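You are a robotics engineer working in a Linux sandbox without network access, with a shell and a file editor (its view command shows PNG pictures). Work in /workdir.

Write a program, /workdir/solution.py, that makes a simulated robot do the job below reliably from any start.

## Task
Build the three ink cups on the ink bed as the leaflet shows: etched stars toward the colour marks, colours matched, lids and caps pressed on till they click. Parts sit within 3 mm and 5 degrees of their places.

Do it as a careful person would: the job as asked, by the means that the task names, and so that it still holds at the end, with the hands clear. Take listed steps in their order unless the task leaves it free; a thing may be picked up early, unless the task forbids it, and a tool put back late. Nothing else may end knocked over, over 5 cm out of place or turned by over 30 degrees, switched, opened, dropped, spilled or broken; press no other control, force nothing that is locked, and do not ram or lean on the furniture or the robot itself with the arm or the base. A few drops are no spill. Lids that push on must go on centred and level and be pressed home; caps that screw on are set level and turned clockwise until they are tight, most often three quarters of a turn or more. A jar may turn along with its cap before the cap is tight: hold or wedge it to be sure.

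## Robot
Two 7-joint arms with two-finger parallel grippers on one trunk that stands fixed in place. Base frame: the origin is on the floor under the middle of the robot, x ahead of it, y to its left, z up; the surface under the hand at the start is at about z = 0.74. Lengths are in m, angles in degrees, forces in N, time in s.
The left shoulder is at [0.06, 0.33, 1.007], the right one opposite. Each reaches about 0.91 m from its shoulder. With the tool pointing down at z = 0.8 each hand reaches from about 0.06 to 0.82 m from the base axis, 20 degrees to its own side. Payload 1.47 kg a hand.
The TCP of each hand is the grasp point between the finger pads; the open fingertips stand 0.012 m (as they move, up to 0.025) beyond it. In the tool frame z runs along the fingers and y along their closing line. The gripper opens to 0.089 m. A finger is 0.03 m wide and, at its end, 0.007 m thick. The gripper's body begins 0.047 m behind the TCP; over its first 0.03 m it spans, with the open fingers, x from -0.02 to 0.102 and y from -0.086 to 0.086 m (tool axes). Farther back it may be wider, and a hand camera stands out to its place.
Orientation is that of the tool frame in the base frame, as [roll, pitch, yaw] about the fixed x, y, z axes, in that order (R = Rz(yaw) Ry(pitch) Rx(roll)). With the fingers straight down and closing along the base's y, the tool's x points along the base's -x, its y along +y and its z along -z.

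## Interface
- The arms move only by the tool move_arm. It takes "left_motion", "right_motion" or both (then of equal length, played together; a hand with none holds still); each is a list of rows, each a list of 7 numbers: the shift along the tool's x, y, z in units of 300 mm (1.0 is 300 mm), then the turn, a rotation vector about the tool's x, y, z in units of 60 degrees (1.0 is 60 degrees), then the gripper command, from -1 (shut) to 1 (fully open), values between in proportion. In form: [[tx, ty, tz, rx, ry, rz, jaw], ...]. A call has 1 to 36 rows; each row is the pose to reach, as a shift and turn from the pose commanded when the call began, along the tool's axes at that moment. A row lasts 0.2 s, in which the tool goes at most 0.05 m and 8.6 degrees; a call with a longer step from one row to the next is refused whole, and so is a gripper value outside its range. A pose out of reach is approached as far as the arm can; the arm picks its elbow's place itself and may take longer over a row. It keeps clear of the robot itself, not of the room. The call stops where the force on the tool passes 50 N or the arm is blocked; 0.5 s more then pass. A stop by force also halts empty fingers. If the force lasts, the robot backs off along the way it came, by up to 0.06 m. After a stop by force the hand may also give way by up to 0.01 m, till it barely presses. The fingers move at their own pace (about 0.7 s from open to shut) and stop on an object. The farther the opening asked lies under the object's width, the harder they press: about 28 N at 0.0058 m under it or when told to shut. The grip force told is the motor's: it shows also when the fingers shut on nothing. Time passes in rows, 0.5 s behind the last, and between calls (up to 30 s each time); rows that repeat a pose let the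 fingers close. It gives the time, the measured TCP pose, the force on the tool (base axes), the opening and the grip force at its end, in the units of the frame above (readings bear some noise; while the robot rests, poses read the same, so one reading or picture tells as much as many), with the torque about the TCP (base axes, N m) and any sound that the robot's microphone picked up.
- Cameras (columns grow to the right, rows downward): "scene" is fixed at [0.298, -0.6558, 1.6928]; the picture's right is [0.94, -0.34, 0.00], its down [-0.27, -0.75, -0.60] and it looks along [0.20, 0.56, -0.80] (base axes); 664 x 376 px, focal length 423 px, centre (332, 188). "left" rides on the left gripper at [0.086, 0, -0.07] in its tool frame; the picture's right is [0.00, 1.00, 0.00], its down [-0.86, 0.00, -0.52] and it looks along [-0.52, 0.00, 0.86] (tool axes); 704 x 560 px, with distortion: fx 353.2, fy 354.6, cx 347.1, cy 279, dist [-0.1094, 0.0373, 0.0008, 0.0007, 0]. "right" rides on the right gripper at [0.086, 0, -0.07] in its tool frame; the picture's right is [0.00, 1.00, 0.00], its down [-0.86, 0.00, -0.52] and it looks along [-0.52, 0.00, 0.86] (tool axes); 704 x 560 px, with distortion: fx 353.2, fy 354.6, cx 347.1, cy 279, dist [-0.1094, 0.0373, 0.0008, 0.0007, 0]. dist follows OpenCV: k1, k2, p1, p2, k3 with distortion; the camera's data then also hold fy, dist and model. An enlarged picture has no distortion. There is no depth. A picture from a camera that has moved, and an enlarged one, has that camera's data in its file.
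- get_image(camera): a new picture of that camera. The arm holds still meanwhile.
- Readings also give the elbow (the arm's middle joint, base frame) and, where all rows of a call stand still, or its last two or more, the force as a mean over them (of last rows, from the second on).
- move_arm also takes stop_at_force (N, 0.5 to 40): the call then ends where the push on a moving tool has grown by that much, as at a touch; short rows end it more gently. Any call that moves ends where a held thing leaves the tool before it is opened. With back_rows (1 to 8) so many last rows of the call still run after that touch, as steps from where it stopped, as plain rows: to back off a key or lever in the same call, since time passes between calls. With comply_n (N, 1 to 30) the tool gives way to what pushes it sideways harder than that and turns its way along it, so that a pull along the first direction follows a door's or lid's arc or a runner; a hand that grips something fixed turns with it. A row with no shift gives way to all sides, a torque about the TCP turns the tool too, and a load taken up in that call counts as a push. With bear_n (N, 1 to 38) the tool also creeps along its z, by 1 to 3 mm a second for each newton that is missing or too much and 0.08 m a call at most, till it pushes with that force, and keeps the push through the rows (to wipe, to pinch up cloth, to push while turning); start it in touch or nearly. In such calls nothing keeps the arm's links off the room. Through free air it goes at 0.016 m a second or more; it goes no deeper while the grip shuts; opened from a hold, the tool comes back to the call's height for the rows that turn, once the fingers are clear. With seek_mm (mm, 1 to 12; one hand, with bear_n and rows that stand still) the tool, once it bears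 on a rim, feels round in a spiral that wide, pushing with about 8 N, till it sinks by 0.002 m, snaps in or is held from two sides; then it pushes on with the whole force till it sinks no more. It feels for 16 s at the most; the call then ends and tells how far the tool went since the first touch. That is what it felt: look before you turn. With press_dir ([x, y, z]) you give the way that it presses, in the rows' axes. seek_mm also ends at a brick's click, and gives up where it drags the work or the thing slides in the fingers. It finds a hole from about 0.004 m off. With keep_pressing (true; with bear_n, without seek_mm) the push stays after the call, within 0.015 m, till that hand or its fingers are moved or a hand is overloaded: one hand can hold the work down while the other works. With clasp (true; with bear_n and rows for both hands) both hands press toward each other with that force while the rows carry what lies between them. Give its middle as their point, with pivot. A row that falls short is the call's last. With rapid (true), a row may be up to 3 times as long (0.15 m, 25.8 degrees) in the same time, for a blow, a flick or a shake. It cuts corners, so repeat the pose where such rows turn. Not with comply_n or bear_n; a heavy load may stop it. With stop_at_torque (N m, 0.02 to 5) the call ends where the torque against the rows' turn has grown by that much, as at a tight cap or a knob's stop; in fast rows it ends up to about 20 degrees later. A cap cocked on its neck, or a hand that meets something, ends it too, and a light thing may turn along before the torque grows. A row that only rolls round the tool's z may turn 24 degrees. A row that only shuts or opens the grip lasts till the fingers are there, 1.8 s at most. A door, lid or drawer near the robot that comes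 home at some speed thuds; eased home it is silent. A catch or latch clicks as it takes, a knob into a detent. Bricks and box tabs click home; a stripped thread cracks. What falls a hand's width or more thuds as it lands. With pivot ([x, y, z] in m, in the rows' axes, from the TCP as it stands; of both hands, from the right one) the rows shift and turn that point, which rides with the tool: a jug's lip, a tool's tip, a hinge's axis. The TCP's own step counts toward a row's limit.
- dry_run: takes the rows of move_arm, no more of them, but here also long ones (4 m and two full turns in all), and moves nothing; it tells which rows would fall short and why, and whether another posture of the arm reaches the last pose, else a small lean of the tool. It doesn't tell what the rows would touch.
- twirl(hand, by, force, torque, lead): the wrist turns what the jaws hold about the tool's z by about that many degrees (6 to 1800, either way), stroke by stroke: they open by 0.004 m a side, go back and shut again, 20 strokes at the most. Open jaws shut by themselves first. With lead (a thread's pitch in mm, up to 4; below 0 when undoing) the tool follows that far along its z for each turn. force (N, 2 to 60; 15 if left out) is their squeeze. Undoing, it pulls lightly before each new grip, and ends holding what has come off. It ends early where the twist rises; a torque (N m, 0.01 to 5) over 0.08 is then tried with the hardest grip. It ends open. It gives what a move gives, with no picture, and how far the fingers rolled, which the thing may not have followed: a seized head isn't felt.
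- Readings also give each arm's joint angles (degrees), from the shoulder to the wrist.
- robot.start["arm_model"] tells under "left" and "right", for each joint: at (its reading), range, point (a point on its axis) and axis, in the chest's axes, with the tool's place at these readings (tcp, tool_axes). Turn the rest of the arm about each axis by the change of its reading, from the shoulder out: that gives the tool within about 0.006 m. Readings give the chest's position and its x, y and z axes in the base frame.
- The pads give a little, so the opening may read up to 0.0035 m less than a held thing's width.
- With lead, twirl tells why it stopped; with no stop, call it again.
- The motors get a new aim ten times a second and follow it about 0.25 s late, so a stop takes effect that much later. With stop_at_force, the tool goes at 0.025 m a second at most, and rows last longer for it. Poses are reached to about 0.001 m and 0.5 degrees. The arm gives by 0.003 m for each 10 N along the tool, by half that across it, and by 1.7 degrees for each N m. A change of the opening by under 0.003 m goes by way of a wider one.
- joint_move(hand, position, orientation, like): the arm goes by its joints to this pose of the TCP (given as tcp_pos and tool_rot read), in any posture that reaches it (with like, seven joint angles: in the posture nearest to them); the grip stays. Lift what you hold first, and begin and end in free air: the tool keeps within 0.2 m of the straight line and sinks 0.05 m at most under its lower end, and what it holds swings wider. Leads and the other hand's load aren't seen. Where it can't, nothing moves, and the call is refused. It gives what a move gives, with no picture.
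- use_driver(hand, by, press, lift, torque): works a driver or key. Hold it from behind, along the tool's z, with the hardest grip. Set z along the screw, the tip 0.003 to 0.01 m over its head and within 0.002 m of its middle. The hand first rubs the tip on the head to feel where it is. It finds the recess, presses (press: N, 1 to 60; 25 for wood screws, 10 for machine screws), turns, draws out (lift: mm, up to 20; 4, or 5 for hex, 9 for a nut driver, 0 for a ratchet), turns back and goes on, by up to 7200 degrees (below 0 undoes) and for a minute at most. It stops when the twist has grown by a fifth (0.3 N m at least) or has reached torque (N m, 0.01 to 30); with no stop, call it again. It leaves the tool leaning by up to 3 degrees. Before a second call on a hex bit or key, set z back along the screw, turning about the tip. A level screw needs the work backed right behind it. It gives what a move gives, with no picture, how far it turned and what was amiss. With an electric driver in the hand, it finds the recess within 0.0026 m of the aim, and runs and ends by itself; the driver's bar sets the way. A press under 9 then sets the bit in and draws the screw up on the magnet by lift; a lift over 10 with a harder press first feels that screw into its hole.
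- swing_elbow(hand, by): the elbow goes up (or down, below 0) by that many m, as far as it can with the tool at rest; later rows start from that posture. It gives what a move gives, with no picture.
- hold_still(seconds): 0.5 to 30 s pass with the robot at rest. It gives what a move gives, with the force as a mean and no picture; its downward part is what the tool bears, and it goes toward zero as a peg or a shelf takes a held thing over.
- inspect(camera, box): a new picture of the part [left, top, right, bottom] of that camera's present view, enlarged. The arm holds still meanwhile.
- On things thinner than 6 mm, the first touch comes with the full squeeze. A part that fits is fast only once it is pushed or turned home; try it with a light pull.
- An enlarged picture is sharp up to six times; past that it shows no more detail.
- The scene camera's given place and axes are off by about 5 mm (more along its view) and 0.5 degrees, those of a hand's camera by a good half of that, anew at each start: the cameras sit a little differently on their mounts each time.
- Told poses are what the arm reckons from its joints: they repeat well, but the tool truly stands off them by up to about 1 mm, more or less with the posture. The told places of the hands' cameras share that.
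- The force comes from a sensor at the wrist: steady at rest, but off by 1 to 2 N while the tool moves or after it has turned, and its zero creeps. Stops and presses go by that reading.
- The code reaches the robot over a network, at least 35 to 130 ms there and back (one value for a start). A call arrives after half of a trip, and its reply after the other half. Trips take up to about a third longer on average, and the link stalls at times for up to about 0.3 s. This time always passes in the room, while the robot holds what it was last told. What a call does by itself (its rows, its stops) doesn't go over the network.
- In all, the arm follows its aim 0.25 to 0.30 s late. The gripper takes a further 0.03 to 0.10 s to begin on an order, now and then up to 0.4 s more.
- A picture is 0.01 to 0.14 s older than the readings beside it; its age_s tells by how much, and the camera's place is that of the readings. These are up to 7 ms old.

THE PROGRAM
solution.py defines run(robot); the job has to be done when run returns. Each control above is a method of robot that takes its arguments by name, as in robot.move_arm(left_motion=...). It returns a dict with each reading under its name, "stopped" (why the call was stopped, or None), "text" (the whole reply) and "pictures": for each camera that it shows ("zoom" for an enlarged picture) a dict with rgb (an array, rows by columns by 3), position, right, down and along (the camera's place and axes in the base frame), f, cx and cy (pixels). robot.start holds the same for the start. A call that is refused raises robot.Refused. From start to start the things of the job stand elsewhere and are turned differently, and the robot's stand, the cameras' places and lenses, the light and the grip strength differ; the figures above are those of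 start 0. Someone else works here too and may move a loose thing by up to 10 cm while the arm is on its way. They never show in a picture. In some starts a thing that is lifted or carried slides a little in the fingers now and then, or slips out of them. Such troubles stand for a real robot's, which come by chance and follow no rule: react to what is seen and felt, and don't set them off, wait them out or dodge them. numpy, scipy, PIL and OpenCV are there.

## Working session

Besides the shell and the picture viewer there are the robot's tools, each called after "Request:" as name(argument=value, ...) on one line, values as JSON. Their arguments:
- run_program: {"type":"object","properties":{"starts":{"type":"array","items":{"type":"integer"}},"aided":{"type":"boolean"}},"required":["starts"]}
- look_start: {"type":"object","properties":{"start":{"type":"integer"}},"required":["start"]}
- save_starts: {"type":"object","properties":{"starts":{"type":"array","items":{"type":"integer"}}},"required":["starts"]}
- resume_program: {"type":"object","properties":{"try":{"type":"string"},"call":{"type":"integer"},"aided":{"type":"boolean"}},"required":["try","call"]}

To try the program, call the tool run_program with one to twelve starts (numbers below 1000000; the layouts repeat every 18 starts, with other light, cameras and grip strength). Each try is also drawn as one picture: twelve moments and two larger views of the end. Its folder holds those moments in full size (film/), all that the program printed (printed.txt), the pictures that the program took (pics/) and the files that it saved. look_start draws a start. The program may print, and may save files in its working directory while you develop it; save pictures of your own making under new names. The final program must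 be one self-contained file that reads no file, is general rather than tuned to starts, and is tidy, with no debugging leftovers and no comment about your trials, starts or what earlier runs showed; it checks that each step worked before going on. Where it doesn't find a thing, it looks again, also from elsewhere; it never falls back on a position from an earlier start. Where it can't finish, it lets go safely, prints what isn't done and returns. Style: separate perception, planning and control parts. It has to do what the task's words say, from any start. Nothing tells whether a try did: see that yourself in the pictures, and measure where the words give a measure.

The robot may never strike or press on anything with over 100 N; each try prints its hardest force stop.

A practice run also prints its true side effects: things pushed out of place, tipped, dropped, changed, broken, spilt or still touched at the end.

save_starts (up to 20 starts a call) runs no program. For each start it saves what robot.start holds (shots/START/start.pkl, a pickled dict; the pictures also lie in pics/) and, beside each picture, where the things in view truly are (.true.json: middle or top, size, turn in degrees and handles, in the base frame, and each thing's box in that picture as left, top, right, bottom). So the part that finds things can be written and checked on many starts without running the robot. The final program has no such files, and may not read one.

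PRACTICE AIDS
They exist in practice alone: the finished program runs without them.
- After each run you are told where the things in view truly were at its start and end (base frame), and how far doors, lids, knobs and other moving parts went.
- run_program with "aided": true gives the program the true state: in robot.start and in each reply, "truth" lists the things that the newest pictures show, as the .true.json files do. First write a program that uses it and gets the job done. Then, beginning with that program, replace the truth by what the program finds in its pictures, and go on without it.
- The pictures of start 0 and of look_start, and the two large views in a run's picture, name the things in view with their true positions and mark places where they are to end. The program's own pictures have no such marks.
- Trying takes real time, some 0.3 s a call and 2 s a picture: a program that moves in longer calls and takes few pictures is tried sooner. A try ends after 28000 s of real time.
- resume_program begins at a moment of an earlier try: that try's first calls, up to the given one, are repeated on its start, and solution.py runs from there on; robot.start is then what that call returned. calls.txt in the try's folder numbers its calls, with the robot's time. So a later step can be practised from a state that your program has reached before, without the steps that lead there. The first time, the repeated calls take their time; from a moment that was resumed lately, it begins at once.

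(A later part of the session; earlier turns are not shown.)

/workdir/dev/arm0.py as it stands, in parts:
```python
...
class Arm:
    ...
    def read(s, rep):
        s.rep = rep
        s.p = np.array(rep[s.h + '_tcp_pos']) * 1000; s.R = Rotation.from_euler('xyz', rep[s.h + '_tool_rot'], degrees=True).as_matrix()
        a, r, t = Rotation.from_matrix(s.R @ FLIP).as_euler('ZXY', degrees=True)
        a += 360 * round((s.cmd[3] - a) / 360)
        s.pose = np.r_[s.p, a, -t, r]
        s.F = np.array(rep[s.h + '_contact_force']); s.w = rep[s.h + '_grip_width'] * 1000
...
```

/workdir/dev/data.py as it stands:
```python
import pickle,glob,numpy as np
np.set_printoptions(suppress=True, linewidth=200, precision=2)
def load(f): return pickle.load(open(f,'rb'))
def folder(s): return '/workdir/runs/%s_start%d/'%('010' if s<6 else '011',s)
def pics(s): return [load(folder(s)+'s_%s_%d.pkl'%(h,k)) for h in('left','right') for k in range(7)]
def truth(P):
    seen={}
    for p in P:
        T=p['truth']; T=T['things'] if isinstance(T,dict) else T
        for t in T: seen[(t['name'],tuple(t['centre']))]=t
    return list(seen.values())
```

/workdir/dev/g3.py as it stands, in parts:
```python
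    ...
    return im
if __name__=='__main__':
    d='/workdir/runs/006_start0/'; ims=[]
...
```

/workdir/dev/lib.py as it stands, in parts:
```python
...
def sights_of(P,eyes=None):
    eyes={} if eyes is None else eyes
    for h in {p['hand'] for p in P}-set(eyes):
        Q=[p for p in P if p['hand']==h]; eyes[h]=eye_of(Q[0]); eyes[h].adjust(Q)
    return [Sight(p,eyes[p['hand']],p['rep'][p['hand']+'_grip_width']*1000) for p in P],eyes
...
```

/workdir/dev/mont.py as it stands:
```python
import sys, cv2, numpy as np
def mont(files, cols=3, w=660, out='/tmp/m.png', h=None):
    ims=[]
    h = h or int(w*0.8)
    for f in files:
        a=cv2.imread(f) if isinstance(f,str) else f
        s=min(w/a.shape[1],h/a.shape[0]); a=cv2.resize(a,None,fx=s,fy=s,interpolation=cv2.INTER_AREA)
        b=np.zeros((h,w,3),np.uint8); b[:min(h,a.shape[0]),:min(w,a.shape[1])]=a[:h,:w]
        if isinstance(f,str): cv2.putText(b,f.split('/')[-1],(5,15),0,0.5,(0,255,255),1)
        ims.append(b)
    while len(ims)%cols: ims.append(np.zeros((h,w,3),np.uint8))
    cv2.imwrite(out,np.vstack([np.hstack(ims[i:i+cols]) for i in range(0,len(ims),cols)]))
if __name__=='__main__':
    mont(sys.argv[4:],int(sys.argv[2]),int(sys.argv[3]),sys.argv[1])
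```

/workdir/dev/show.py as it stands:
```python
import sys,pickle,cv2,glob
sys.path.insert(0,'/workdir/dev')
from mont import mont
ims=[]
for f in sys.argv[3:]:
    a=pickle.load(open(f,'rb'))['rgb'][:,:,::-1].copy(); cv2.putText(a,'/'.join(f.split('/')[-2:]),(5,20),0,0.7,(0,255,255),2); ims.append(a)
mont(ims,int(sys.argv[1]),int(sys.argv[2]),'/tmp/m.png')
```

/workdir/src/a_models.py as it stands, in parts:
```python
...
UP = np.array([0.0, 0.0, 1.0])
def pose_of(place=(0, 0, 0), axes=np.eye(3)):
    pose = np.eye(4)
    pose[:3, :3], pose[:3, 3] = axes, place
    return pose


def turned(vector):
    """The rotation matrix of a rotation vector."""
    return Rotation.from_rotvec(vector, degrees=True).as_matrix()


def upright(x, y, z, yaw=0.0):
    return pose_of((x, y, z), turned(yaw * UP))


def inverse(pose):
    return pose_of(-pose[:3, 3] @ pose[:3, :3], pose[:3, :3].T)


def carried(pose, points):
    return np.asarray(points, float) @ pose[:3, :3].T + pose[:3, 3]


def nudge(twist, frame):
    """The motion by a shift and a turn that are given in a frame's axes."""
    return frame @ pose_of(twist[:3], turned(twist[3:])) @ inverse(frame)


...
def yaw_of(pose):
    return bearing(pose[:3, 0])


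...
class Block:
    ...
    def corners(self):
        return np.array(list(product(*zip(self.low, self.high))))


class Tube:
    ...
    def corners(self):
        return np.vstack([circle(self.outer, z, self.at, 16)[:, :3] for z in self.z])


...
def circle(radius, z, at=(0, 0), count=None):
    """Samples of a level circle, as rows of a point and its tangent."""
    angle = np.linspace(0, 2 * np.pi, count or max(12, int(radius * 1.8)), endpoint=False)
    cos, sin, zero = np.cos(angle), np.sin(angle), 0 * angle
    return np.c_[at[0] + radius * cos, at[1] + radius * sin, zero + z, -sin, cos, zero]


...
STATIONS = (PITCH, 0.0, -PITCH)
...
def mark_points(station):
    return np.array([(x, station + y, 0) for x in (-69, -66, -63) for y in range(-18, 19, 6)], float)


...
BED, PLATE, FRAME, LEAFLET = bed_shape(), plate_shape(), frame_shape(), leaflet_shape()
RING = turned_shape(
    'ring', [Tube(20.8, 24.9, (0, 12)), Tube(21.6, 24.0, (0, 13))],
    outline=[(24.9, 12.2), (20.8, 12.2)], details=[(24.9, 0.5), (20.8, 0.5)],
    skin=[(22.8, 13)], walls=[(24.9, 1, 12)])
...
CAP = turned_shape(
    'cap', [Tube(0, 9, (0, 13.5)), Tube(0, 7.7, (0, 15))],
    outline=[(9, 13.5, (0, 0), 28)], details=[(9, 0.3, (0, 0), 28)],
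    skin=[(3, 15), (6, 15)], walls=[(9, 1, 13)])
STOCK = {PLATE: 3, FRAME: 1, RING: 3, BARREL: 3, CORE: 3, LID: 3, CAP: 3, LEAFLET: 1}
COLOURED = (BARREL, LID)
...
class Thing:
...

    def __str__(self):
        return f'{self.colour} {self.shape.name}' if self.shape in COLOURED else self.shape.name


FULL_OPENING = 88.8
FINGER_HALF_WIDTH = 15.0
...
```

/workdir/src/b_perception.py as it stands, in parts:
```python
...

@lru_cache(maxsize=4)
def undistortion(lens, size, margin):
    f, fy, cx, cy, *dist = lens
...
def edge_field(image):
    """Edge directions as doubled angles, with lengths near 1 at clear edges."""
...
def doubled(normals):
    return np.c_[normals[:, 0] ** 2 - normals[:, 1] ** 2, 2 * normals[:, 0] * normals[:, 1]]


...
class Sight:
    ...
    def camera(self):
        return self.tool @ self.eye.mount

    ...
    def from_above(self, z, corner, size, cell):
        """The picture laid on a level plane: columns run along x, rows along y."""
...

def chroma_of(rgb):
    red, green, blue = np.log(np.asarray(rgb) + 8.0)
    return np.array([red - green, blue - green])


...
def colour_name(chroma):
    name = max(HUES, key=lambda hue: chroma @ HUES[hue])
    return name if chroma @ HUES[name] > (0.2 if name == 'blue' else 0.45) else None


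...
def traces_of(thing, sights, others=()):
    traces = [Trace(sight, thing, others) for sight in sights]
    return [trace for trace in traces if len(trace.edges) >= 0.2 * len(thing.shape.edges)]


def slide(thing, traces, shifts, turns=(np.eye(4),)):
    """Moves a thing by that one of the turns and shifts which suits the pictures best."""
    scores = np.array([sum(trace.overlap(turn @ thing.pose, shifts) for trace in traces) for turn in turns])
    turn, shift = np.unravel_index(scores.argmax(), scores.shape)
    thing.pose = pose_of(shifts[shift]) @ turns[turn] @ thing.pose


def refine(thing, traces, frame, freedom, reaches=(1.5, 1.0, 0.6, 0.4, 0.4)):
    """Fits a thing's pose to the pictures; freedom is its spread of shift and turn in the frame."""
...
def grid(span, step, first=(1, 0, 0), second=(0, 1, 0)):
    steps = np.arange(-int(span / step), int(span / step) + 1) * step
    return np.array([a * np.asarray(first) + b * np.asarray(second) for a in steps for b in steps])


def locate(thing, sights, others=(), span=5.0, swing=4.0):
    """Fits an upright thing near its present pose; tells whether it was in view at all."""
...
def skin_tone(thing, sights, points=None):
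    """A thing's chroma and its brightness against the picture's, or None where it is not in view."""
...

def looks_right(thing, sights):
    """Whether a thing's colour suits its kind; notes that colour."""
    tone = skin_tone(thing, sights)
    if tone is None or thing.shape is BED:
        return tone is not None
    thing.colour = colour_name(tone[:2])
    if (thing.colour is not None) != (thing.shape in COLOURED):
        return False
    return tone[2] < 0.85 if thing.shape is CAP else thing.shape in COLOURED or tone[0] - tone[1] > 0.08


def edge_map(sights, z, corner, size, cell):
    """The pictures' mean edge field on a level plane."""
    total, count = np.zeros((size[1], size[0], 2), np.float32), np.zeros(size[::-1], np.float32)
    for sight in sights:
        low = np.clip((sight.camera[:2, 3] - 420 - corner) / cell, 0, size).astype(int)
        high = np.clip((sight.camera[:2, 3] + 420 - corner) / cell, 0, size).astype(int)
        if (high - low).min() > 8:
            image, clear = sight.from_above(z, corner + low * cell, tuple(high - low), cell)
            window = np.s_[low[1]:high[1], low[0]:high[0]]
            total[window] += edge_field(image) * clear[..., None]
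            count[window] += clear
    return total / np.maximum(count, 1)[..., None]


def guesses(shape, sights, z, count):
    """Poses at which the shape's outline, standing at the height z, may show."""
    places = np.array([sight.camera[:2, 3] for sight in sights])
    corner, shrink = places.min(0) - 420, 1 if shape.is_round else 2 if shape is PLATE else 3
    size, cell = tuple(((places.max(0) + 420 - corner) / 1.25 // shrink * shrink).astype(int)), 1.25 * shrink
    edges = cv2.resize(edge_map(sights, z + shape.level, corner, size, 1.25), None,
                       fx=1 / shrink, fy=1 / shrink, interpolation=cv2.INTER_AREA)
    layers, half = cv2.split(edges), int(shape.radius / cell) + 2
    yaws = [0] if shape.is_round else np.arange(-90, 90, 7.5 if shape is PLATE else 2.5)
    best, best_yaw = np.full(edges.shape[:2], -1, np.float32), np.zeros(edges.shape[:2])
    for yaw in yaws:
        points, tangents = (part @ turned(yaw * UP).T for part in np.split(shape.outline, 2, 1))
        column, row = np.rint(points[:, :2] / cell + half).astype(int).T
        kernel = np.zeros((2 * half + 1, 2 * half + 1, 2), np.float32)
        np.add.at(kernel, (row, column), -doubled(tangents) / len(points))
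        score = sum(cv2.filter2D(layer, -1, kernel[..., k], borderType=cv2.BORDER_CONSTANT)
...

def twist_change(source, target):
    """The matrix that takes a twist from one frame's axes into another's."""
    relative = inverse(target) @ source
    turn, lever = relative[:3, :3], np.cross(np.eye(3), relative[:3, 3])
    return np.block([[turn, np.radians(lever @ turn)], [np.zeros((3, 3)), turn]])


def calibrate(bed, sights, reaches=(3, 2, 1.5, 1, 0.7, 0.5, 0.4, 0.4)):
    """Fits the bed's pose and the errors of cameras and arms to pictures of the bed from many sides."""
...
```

View /tmp/m.png

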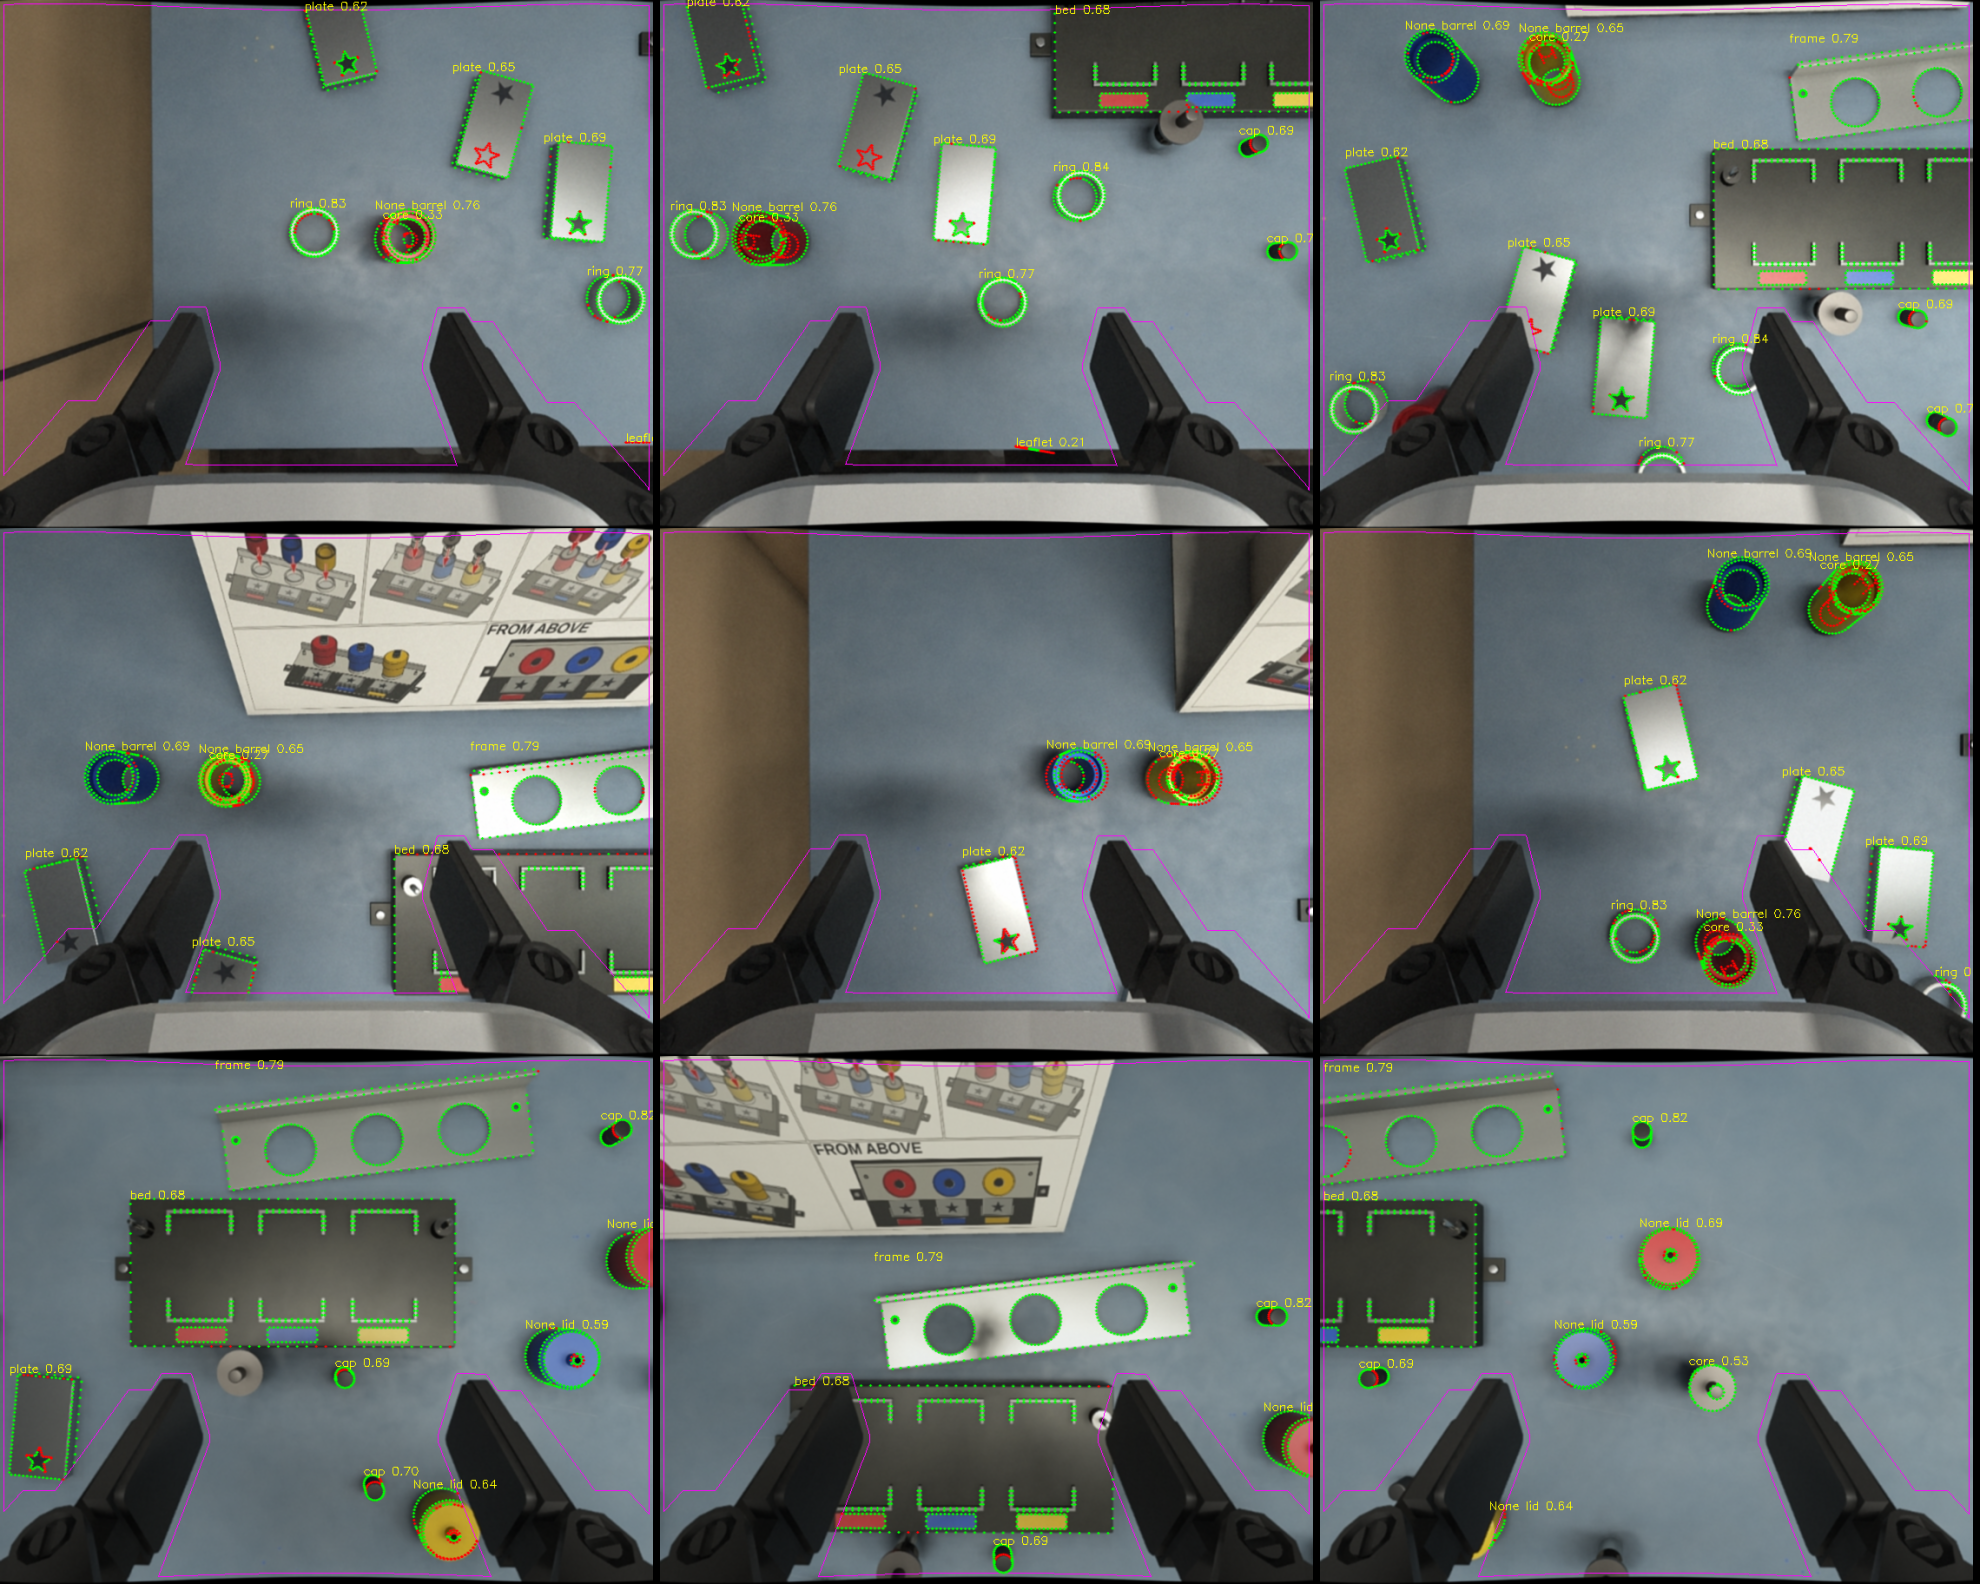

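```bash
cd /workdir; python3 - <<'EOF'
p='src/a_models.py'; s=open(p).read()
s=s.replace('''    def __str__(self):
        return f'{self.colour}''','''    def covers(self, other):
        """Whether, seen from above, another thing's middle lies on this one."""
        middle = carried(inverse(self.pose), other.pose[:3, 3])[:2]
        return bool((np.abs(middle) < np.abs(self.shape.corners[:, :2]).max(0)).all())

    def __str__(self):
        return f'{self.colour}''')
s=s.replace('''FULL_OPENING = 88.8''','''class Table:
    """The table top: its height and its convex outline, given anticlockwise."""

    def __init__(self, z, outline):
        along = np.roll(outline, -1, 0) - outline
        self.z, self.outline = z, outline
        self.inward = along[:, ::-1] * [-1, 1] / np.linalg.norm(along, axis=1, keepdims=True)
        self.levels = (self.inward * outline).sum(1)

    def margin(self, points):
        """How far points lie inside the outline."""
        return (points[..., :2] @ self.inward.T - self.levels).min(-1)

    def wall_distance(self, points):
        """The same, but for the edge at the robot: any other may have a wall behind it."""
        return (points[..., :2] @ self.inward.T - self.levels)[..., self.inward[:, 0] < 0.5].min(-1)


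FULL_OPENING = 88.8''')
open(p,'w').write(s)

p='src/b_perception.py'; s=open(p).read()
s=s.replace('''def chroma_of(rgb):
    red, green, blue = np.log(np.asarray(rgb) + 8.0)
    return np.array([red - green, blue - green])
''','''def chroma_of(rgb):
    logs = np.log(np.asarray(rgb) + 8.0)
    return logs[..., ::2] - logs[..., 1:2]
''')
a=s.index('def looks_right'); b=s.index('def twist_change')
s=s[:a]+'''def looks_right(thing, sights):
    """Whether a thing's colour suits its kind; notes that colour."""
    tone = skin_tone(thing, sights)
    if tone is None or thing.shape is BED:
        return tone is not None
    thing.colour = colour_name(tone[:2])
    darkest, brightest = {CAP: (0, 1.0), RING: (1.15, 9), LEAFLET: (1.15, 9)}.get(thing.shape, (0, 9))
    return (thing.colour is not None) == (thing.shape in COLOURED) and darkest < tone[2] < brightest


def mark_colours(bed, sights):
    tones = [skin_tone(bed, sights, mark_points(station)) for station in STATIONS]
    return [None if tone is None else colour_name(tone[:2]) for tone in tones]


class Mosaic:
    """Pictures laid together on level planes; columns run along x, rows along y."""
    VIEW = 420

    def __init__(self, sights, cell):
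        places = np.array([sight.camera[:2, 3] for sight in sights])
        self.sights, self.cell, self.corner = sights, cell, places.min(0) - self.VIEW
        self.size = ((np.ptp(places, axis=0) + 2 * self.VIEW) / cell // 6 * 6).astype(int)

    def mean(self, z, feature, depth):
        """The mean over the pictures of what feature(image, eye) gives on the plane at z."""
        total = np.zeros((*self.size[::-1], depth), np.float32)
        count = np.zeros((*self.size[::-1], 1), np.float32)
        for sight in self.sights:
            low, high = (np.clip((sight.camera[:2, 3] + way - self.corner) / self.cell, 0, self.size).astype(int)
                         for way in (-self.VIEW, self.VIEW))
            image, clear = sight.from_above(z, self.corner + low * self.cell, tuple(high - low), self.cell)
            window = np.s_[low[1]:high[1], low[0]:high[0]]
            total[window] += feature(image, sight.eye) * clear[..., None]
            count[window] += clear[..., None]
        return total / np.maximum(count, 1)


def table_coloured(image, eye):
    brightness = image.mean(2, keepdims=True) / eye.brightness
    tinge = np.linalg.norm(chroma_of(image) - eye.tint, axis=2, keepdims=True)
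    return (tinge < 0.16) & (brightness > 0.5) & (brightness < 1.7)


def find_table(sights, z):
    mosaic = Mosaic(sights, 4.0)
    bare = (mosaic.mean(z, table_coloured, 1)[..., 0] > 0.5).astype(np.uint8)
    bare = cv2.morphologyEx(bare, cv2.MORPH_OPEN, np.ones((9, 9), np.uint8))
    largest = max(cv2.findContours(bare, cv2.RETR_EXTERNAL, cv2.CHAIN_APPROX_SIMPLE)[0], key=cv2.contourArea)
    outline = cv2.convexHull(cv2.approxPolyDP(cv2.convexHull(largest), 1.5, True))[:, 0]
    return Table(z, mosaic.corner + outline * mosaic.cell)


def guesses(shape, sights, z, count, table=None):
    """Poses at which the shape's outline, standing at the height z, may show."""
    mosaic, shrink = Mosaic(sights, 1.25), 1 if shape.is_round else 2 if shape is PLATE else 3
    edges = cv2.resize(mosaic.mean(z + shape.level, lambda image, eye: edge_field(image), 2), None,
                       fx=1 / shrink, fy=1 / shrink, interpolation=cv2.INTER_AREA)
    cell = mosaic.cell * shrink
    layers, half = cv2.split(edges), int(shape.radius / cell) + 2
    yaws = [0] if shape.is_round else np.arange(-90, 90, 7.5 if shape is PLATE else 2.5)
    best, best_yaw = np.full(edges.shape[:2], -1, np.float32), np.zeros(edges.shape[:2])
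    for yaw in yaws:
        points, tangents = (part @ turned(yaw * UP).T for part in np.split(shape.outline, 2, 1))
        column, row = np.rint(points[:, :2] / cell + half).astype(int).T
        kernel = np.zeros((2 * half + 1, 2 * half + 1, 2), np.float32)
        np.add.at(kernel, (row, column), -doubled(tangents) / len(points))
        score = sum(cv2.filter2D(layer, -1, kernel[..., k], borderType=cv2.BORDER_CONSTANT)
                    for k, layer in enumerate(layers))
        best_yaw[score > best] = yaw
        best = np.maximum(best, score)
    poses = []
    while len(poses) < count and best.max() > 0.15:
        row, column = np.unravel_index(best.argmax(), best.shape)
        place = mosaic.corner + np.array([column, row]) * cell + (cell - mosaic.cell) / 2
        if table is None or table.margin(place) > 15:
            poses.append(upright(*place, z, best_yaw[row, column]))
        cv2.circle(best, (int(column), int(row)), int(min(shape.radius, 30) / cell), 0, -1)
    return poses


def candidates(shape, sights, z, count, table=None, others=()):
    """Upright things of one shape that the pictures show, the clearest first."""
    found = []
    for pose in guesses(shape, sights, z, count, table):
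        ways = [pose] if shape.is_round or shape is LEAFLET else [pose, pose @ upright(0, 0, 0, 180)]
        span = 3.0 if shape.is_round else 20.0 if shape is LEAFLET else 8.0
        things = [Thing(shape, way) for way in ways]
        things = [thing for thing in things if locate(thing, sights, others, span)]
        if things:
            thing = max(things, key=lambda option: option.score)
            if looks_right(thing, sights):
                found.append(thing)
    return sorted(found, key=lambda thing: -thing.score)


def take_stock(wanted, sights, table, known):
    """Finds up to so many things of each wanted shape on the table, beside the known ones."""
    options = []
    for shape, count in wanted.items():
        alike = sum(thing.shape is shape for thing in known)
        options += candidates(shape, sights, table.z, count + alike + 4, table, known)
    found = []
    for option in sorted(options, key=lambda thing: -thing.score):
        apart = not any(thing.covers(option) or option.covers(thing)
                        for thing in known + found if LEAFLET not in (thing.shape, option.shape))
        missing = sum(thing.shape is option.shape for thing in found) < wanted[option.shape]
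        if option.score > CLEAR and apart and missing:
            found.append(option)
    return found


def fit_held(thing, sight, span=6.0, swing=9.0):
    """Fits a thing between the pads, where it can have slid and swung but not moved across."""
    frame = sight.tool @ pose_of((0, 0, 15))
    forward, _, along = frame[:3, :3].T
    turns = [nudge(np.r_[0, 0, 0, 0, angle, 0], frame)
             for angle in np.linspace(-swing, swing, 2 * int(swing * thing.shape.radius / 90) + 3)]
    traces = traces_of(thing, [sight])
    if traces:
        slide(thing, traces, grid(span, max(0.6, span / 16), forward, along), turns)
        traces = traces_of(thing, [sight])
    if traces:
        refine(thing, traces, frame, (3, 0.5, 3, 0.3, 3, 0.001 if thing.shape.is_round else 0.5), (1, 0.6, 0.4, 0.3, 0.3))
    return bool(traces) and thing.score > CLEAR


'''+s[b:]
s=s.replace('''@lru_cache(maxsize=4)
def undistortion''','''CLEAR = 0.38    # the share of its edges that must show for a thing to count as seen


@lru_cache(maxsize=4)
def undistortion''')
open(p,'w').write(s)
EOF
cd dev; cat > t7.py <<'EOF'
from lib import *
names={'plate':'etched plate','frame':'cup frame','ring':'doctor ring','barrel':'cup barrel','core':'magnet core','lid':'cup lid','cap':'filler cap'}
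for s in map(int,sys.argv[1:]):
    t0=time.time(); P=pics(s); S,eyes=sights_of(P); T=truth(P)
    bed=candidates(BED,S,756,2)[0]; calibrate(bed,S); table=find_table(S,bed.pose[2,3]-16)
    F=take_stock(STOCK,S,table,[bed]); err=[]
    for t in F:
        c=[np.array(q['centre'][:2])*1000 for q in T if q['name']==names.get(t.shape.name)]
        if c: err.append(min(np.linalg.norm(q-t.pose[:2,3]) for q in c))
    err=np.array(err); lf=[t for t in F if t.shape is LEAFLET]
    print(s,'%.0fs'%(time.time()-t0),'z %.1f'%bed.pose[2,3],len(F),{sh.name:round(min([t.score for t in F if t.shape is sh] or [0]),2).__float__() for sh in STOCK},'err',np.sort(err[err<20])[-2:],(err>20).sum(),''.join(c[0] for c in mark_colours(bed,S)),sorted(t.colour[0] for t in F if t.colour),'leaf',[(t.pose[:2,3].round().tolist(),round(yaw_of(t.pose))) for t in lf],'tab',table.outline.min(0).round(),table.outline.max(0).round(),flush=True)
    pickle.dump(dict(table=(table.z,table.outline),things=[(t.shape.name,t.pose,t.colour) for t in [bed]+F]),open('world%d.pkl'%s,'wb'))
EOF
export OMP_NUM_THREADS=1 OPENBLAS_NUM_THREADS=1; (python3 t7.py 0 1 2 3 4 5 6 7 8 > /tmp/a.txt 2>&1 &  python3 t7.py 9 10 11 12 13 14 15 16 17 > /tmp/b.txt 2>&1; wait); cat /tmp/a.txt /tmp/b.txt | tr -d "'"
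```

```text
0 18s z 756.8 19 {plate: 0.65, frame: 0.75, ring: 0.79, barrel: 0.66, core: 0.58, lid: 0.63, cap: 0.68, leaflet: 0.8} err [1.56 1.62] 0 rby [b, b, r, r, y, y] leaf [([889.0, 32.0], 1)] tab [ 223. -699.] [1047.  697.]
1 16s z 756.2 20 {plate: 0.62, frame: 0.72, ring: 0.71, barrel: 0.72, core: 0.61, lid: 0.69, cap: 0.77, leaflet: 0.82} err [2.08 2.19] 0 rby [b, b, r, r, y, y] leaf [([960.0, -2.0], 1)] tab [ 273. -697.] [1057.  695.]
2 17s z 756.4 20 {plate: 0.57, frame: 0.68, ring: 0.55, barrel: 0.53, core: 0.43, lid: 0.62, cap: 0.61, leaflet: 0.72} err [2.   2.01] 0 rby [b, b, r, r, y, y] leaf [([911.0, -101.0], 1)] tab [ 209. -799.] [1057.  597.]
3 16s z 756.0 20 {plate: 0.65, frame: 0.74, ring: 0.65, barrel: 0.64, core: 0.49, lid: 0.6, cap: 0.71, leaflet: 0.77} err [1.2  1.23] 0 rby [b, b, r, r, y, y] leaf [([889.0, 9.0], -1)] tab [ 223. -601.] [1051.  795.]
4 16s z 756.1 20 {plate: 0.64, frame: 0.8, ring: 0.73, barrel: 0.66, core: 0.45, lid: 0.61, cap: 0.68, leaflet: 0.77} err [1.12 1.22] 2 rby [b, b, r, r, y, y] leaf [([890.0, -142.0], 4)] tab [ 212. -795.] [1044.  597.]
5 16s z 756.1 20 {plate: 0.63, frame: 0.79, ring: 0.7, barrel: 0.66, core: 0.47, lid: 0.6, cap: 0.73, leaflet: 0.75} err [1.47 1.73] 0 rby [b, b, r, r, y, y] leaf [([873.0, -141.0], 3)] tab [ 223. -801.] [1051.  595.]
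6 16s z 756.4 20 {plate: 0.61, frame: 0.7, ring: 0.7, barrel: 0.55, core: 0.63, lid: 0.65, cap: 0.66, leaflet: 0.72} err [1.3  1.32] 2 rby [b, b, r, r, y, y] leaf [([889.0, -0.0], 0)] tab [ 222. -696.] [1054.  696.]
7 15s z 756.3 20 {plate: 0.6, frame: 0.76, ring: 0.69, barrel: 0.58, core: 0.54, lid: 0.6, cap: 0.74, leaflet: 0.66} err [1.13 1.52] 0 rby [b, b, r, r, y, y] leaf [([886.0, 13.0], 0)] tab [ 224. -696.] [1056.  696.]
8 17s z 755.7 20 {plate: 0.62, frame: 0.79, ring: 0.77, barrel: 0.65, core: 0.51, lid: 0.59, cap: 0.69, leaflet: 0.7} err [1.3  1.48] 0 rby [b, b, r, r, y, y] leaf [([866.0, -1.0], 1)] tab [ 224. -800.] [1060.  600.]
9 18s z 755.2 20 {plate: 0.55, frame: 0.66, ring: 0.57, barrel: 0.67, core: 0.42, lid: 0.56, cap: 0.58, leaflet: 0.72} err [1.72 2.53] 0 rby [b, b, r, r, y, y] leaf [([907.0, -119.0], -1)] tab [ 208. -798.] [1056.  598.]
10 16s z 756.3 20 {plate: 0.66, frame: 0.8, ring: 0.77, barrel: 0.7, core: 0.5, lid: 0.5, cap: 0.67, leaflet: 0.82} err [1.23 1.44] 0 rby [b, b, r, r, y, y] leaf [([909.0, 93.0], -1)] tab [ 215. -696.] [1043.  696.]
11 17s z 756.3 20 {plate: 0.61, frame: 0.81, ring: 0.76, barrel: 0.66, core: 0.55, lid: 0.63, cap: 0.7, leaflet: 0.74} err [1.4 1.6] 0 rby [b, b, r, r, y, y] leaf [([899.0, -16.0], -4)] tab [ 212. -698.] [1048.  698.]
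12 16s z 756.0 20 {plate: 0.64, frame: 0.61, ring: 0.67, barrel: 0.61, core: 0.42, lid: 0.47, cap: 0.56, leaflet: 0.63} err [1.53 1.9 ] 0 rby [b, b, r, r, y, y] leaf [([893.0, 72.0], -3)] tab [ 210. -695.] [1054.  697.]
13 17s z 756.0 20 {plate: 0.71, frame: 0.81, ring: 0.72, barrel: 0.75, core: 0.54, lid: 0.62, cap: 0.71, leaflet: 0.77} err [1.47 1.49] 0 rby [b, b, r, r, y, y] leaf [([894.0, -57.0], 4)] tab [ 220. -695.] [1052.  697.]
14 16s z 756.3 20 {plate: 0.66, frame: 0.78, ring: 0.75, barrel: 0.66, core: 0.53, lid: 0.62, cap: 0.76, leaflet: 0.74} err [1.18 1.48] 1 rby [b, b, r, r, y, y] leaf [([892.0, 31.0], -4)] tab [ 208. -698.] [1048.  694.]
15 17s z 755.7 20 {plate: 0.59, frame: 0.77, ring: 0.73, barrel: 0.6, core: 0.47, lid: 0.63, cap: 0.65, leaflet: 0.7} err [1.54 2.07] 0 rby [b, b, r, r, y, y] leaf [([882.0, -202.0], -2)] tab [ 207. -898.] [1059.  498.]
16 17s z 756.0 20 {plate: 0.68, frame: 0.8, ring: 0.79, barrel: 0.67, core: 0.46, lid: 0.6, cap: 0.7, leaflet: 0.73} err [1.25 1.46] 0 rby [b, b, r, r, y, y] leaf [([895.0, -54.0], 3)] tab [ 223. -798.] [1051.  598.]
17 17s z 756.5 20 {plate: 0.67, frame: 0.78, ring: 0.75, barrel: 0.68, core: 0.52, lid: 0.59, cap: 0.66, leaflet: 0.76} err [1.32 1.33] 0 rby [b, b, r, r, y, y] leaf [([871.0, -64.0], 2)] tab [ 223. -697.] [1055.  695.]
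```

```bash
cd /workdir/dev; cat > t8.py <<'EOF'
from lib import *
SH={s.name:s for s in list(STOCK)+[BED]}
def world(s):
    d=load('/workdir/dev/world%d.pkl'%s); return Table(*d['table']),[Thing(SH[n],p,c) for n,p,c in d['things']]
def plan_view(table,things,title=''):
    k=0.45; im=np.full((int(900*k),int(1700*k),3),40,np.uint8)
    def px(p): p=np.asarray(p); return np.c_[(850-p[:,1])*k,(1100-p[:,0])*k].round().astype(np.int32)
    cv2.fillPoly(im,[px(table.outline)],(120,100,90))
    col={'red':(0,0,255),'blue':(255,80,0),'yellow':(0,220,255)}
    for t in things:
        c=col.get(t.colour) or {'plate':(200,200,200),'ring':(255,255,255),'core':(130,150,170),'cap':(0,0,0),'bed':(30,30,30),'frame':(170,220,170),'leaflet':(220,240,240)}[t.shape.name]
        cv2.fillConvexPoly(im,cv2.convexHull(px(carried(t.pose,t.shape.corners))),c)
        if t.shape is PLATE: cv2.circle(im,tuple(px(carried(t.pose,[[-33,0,0]]))[0].tolist()),4,(0,0,0),-1)
        if t.shape is FRAME: cv2.polylines(im,[px(carried(t.pose,[[33,-154,0],[33,154,0]]))],False,(0,0,0),2)
        if t.shape is LID: cv2.circle(im,tuple(px(t.pose[None,:3,3])[0].tolist()),3,(0,0,0),-1)
    for y in (330,-330): cv2.circle(im,tuple(px([[60,y]])[0].tolist()),int(725*k),(0,200,0),1)
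    cv2.putText(im,title,(5,25),0,0.8,(0,255,255),2); return im
if __name__=='__main__':
    mont([plan_view(*world(s),str(s)) for s in range(18)],3,660,'/tmp/m.png')
EOF
python3 t8.py; python3 show.py 3 600 ../runs/011_start15/s_left_{0,4,6}.pkl; cp /tmp/m.png /tmp/m2.png; python3 t8.py
```

```text
(no output)
```

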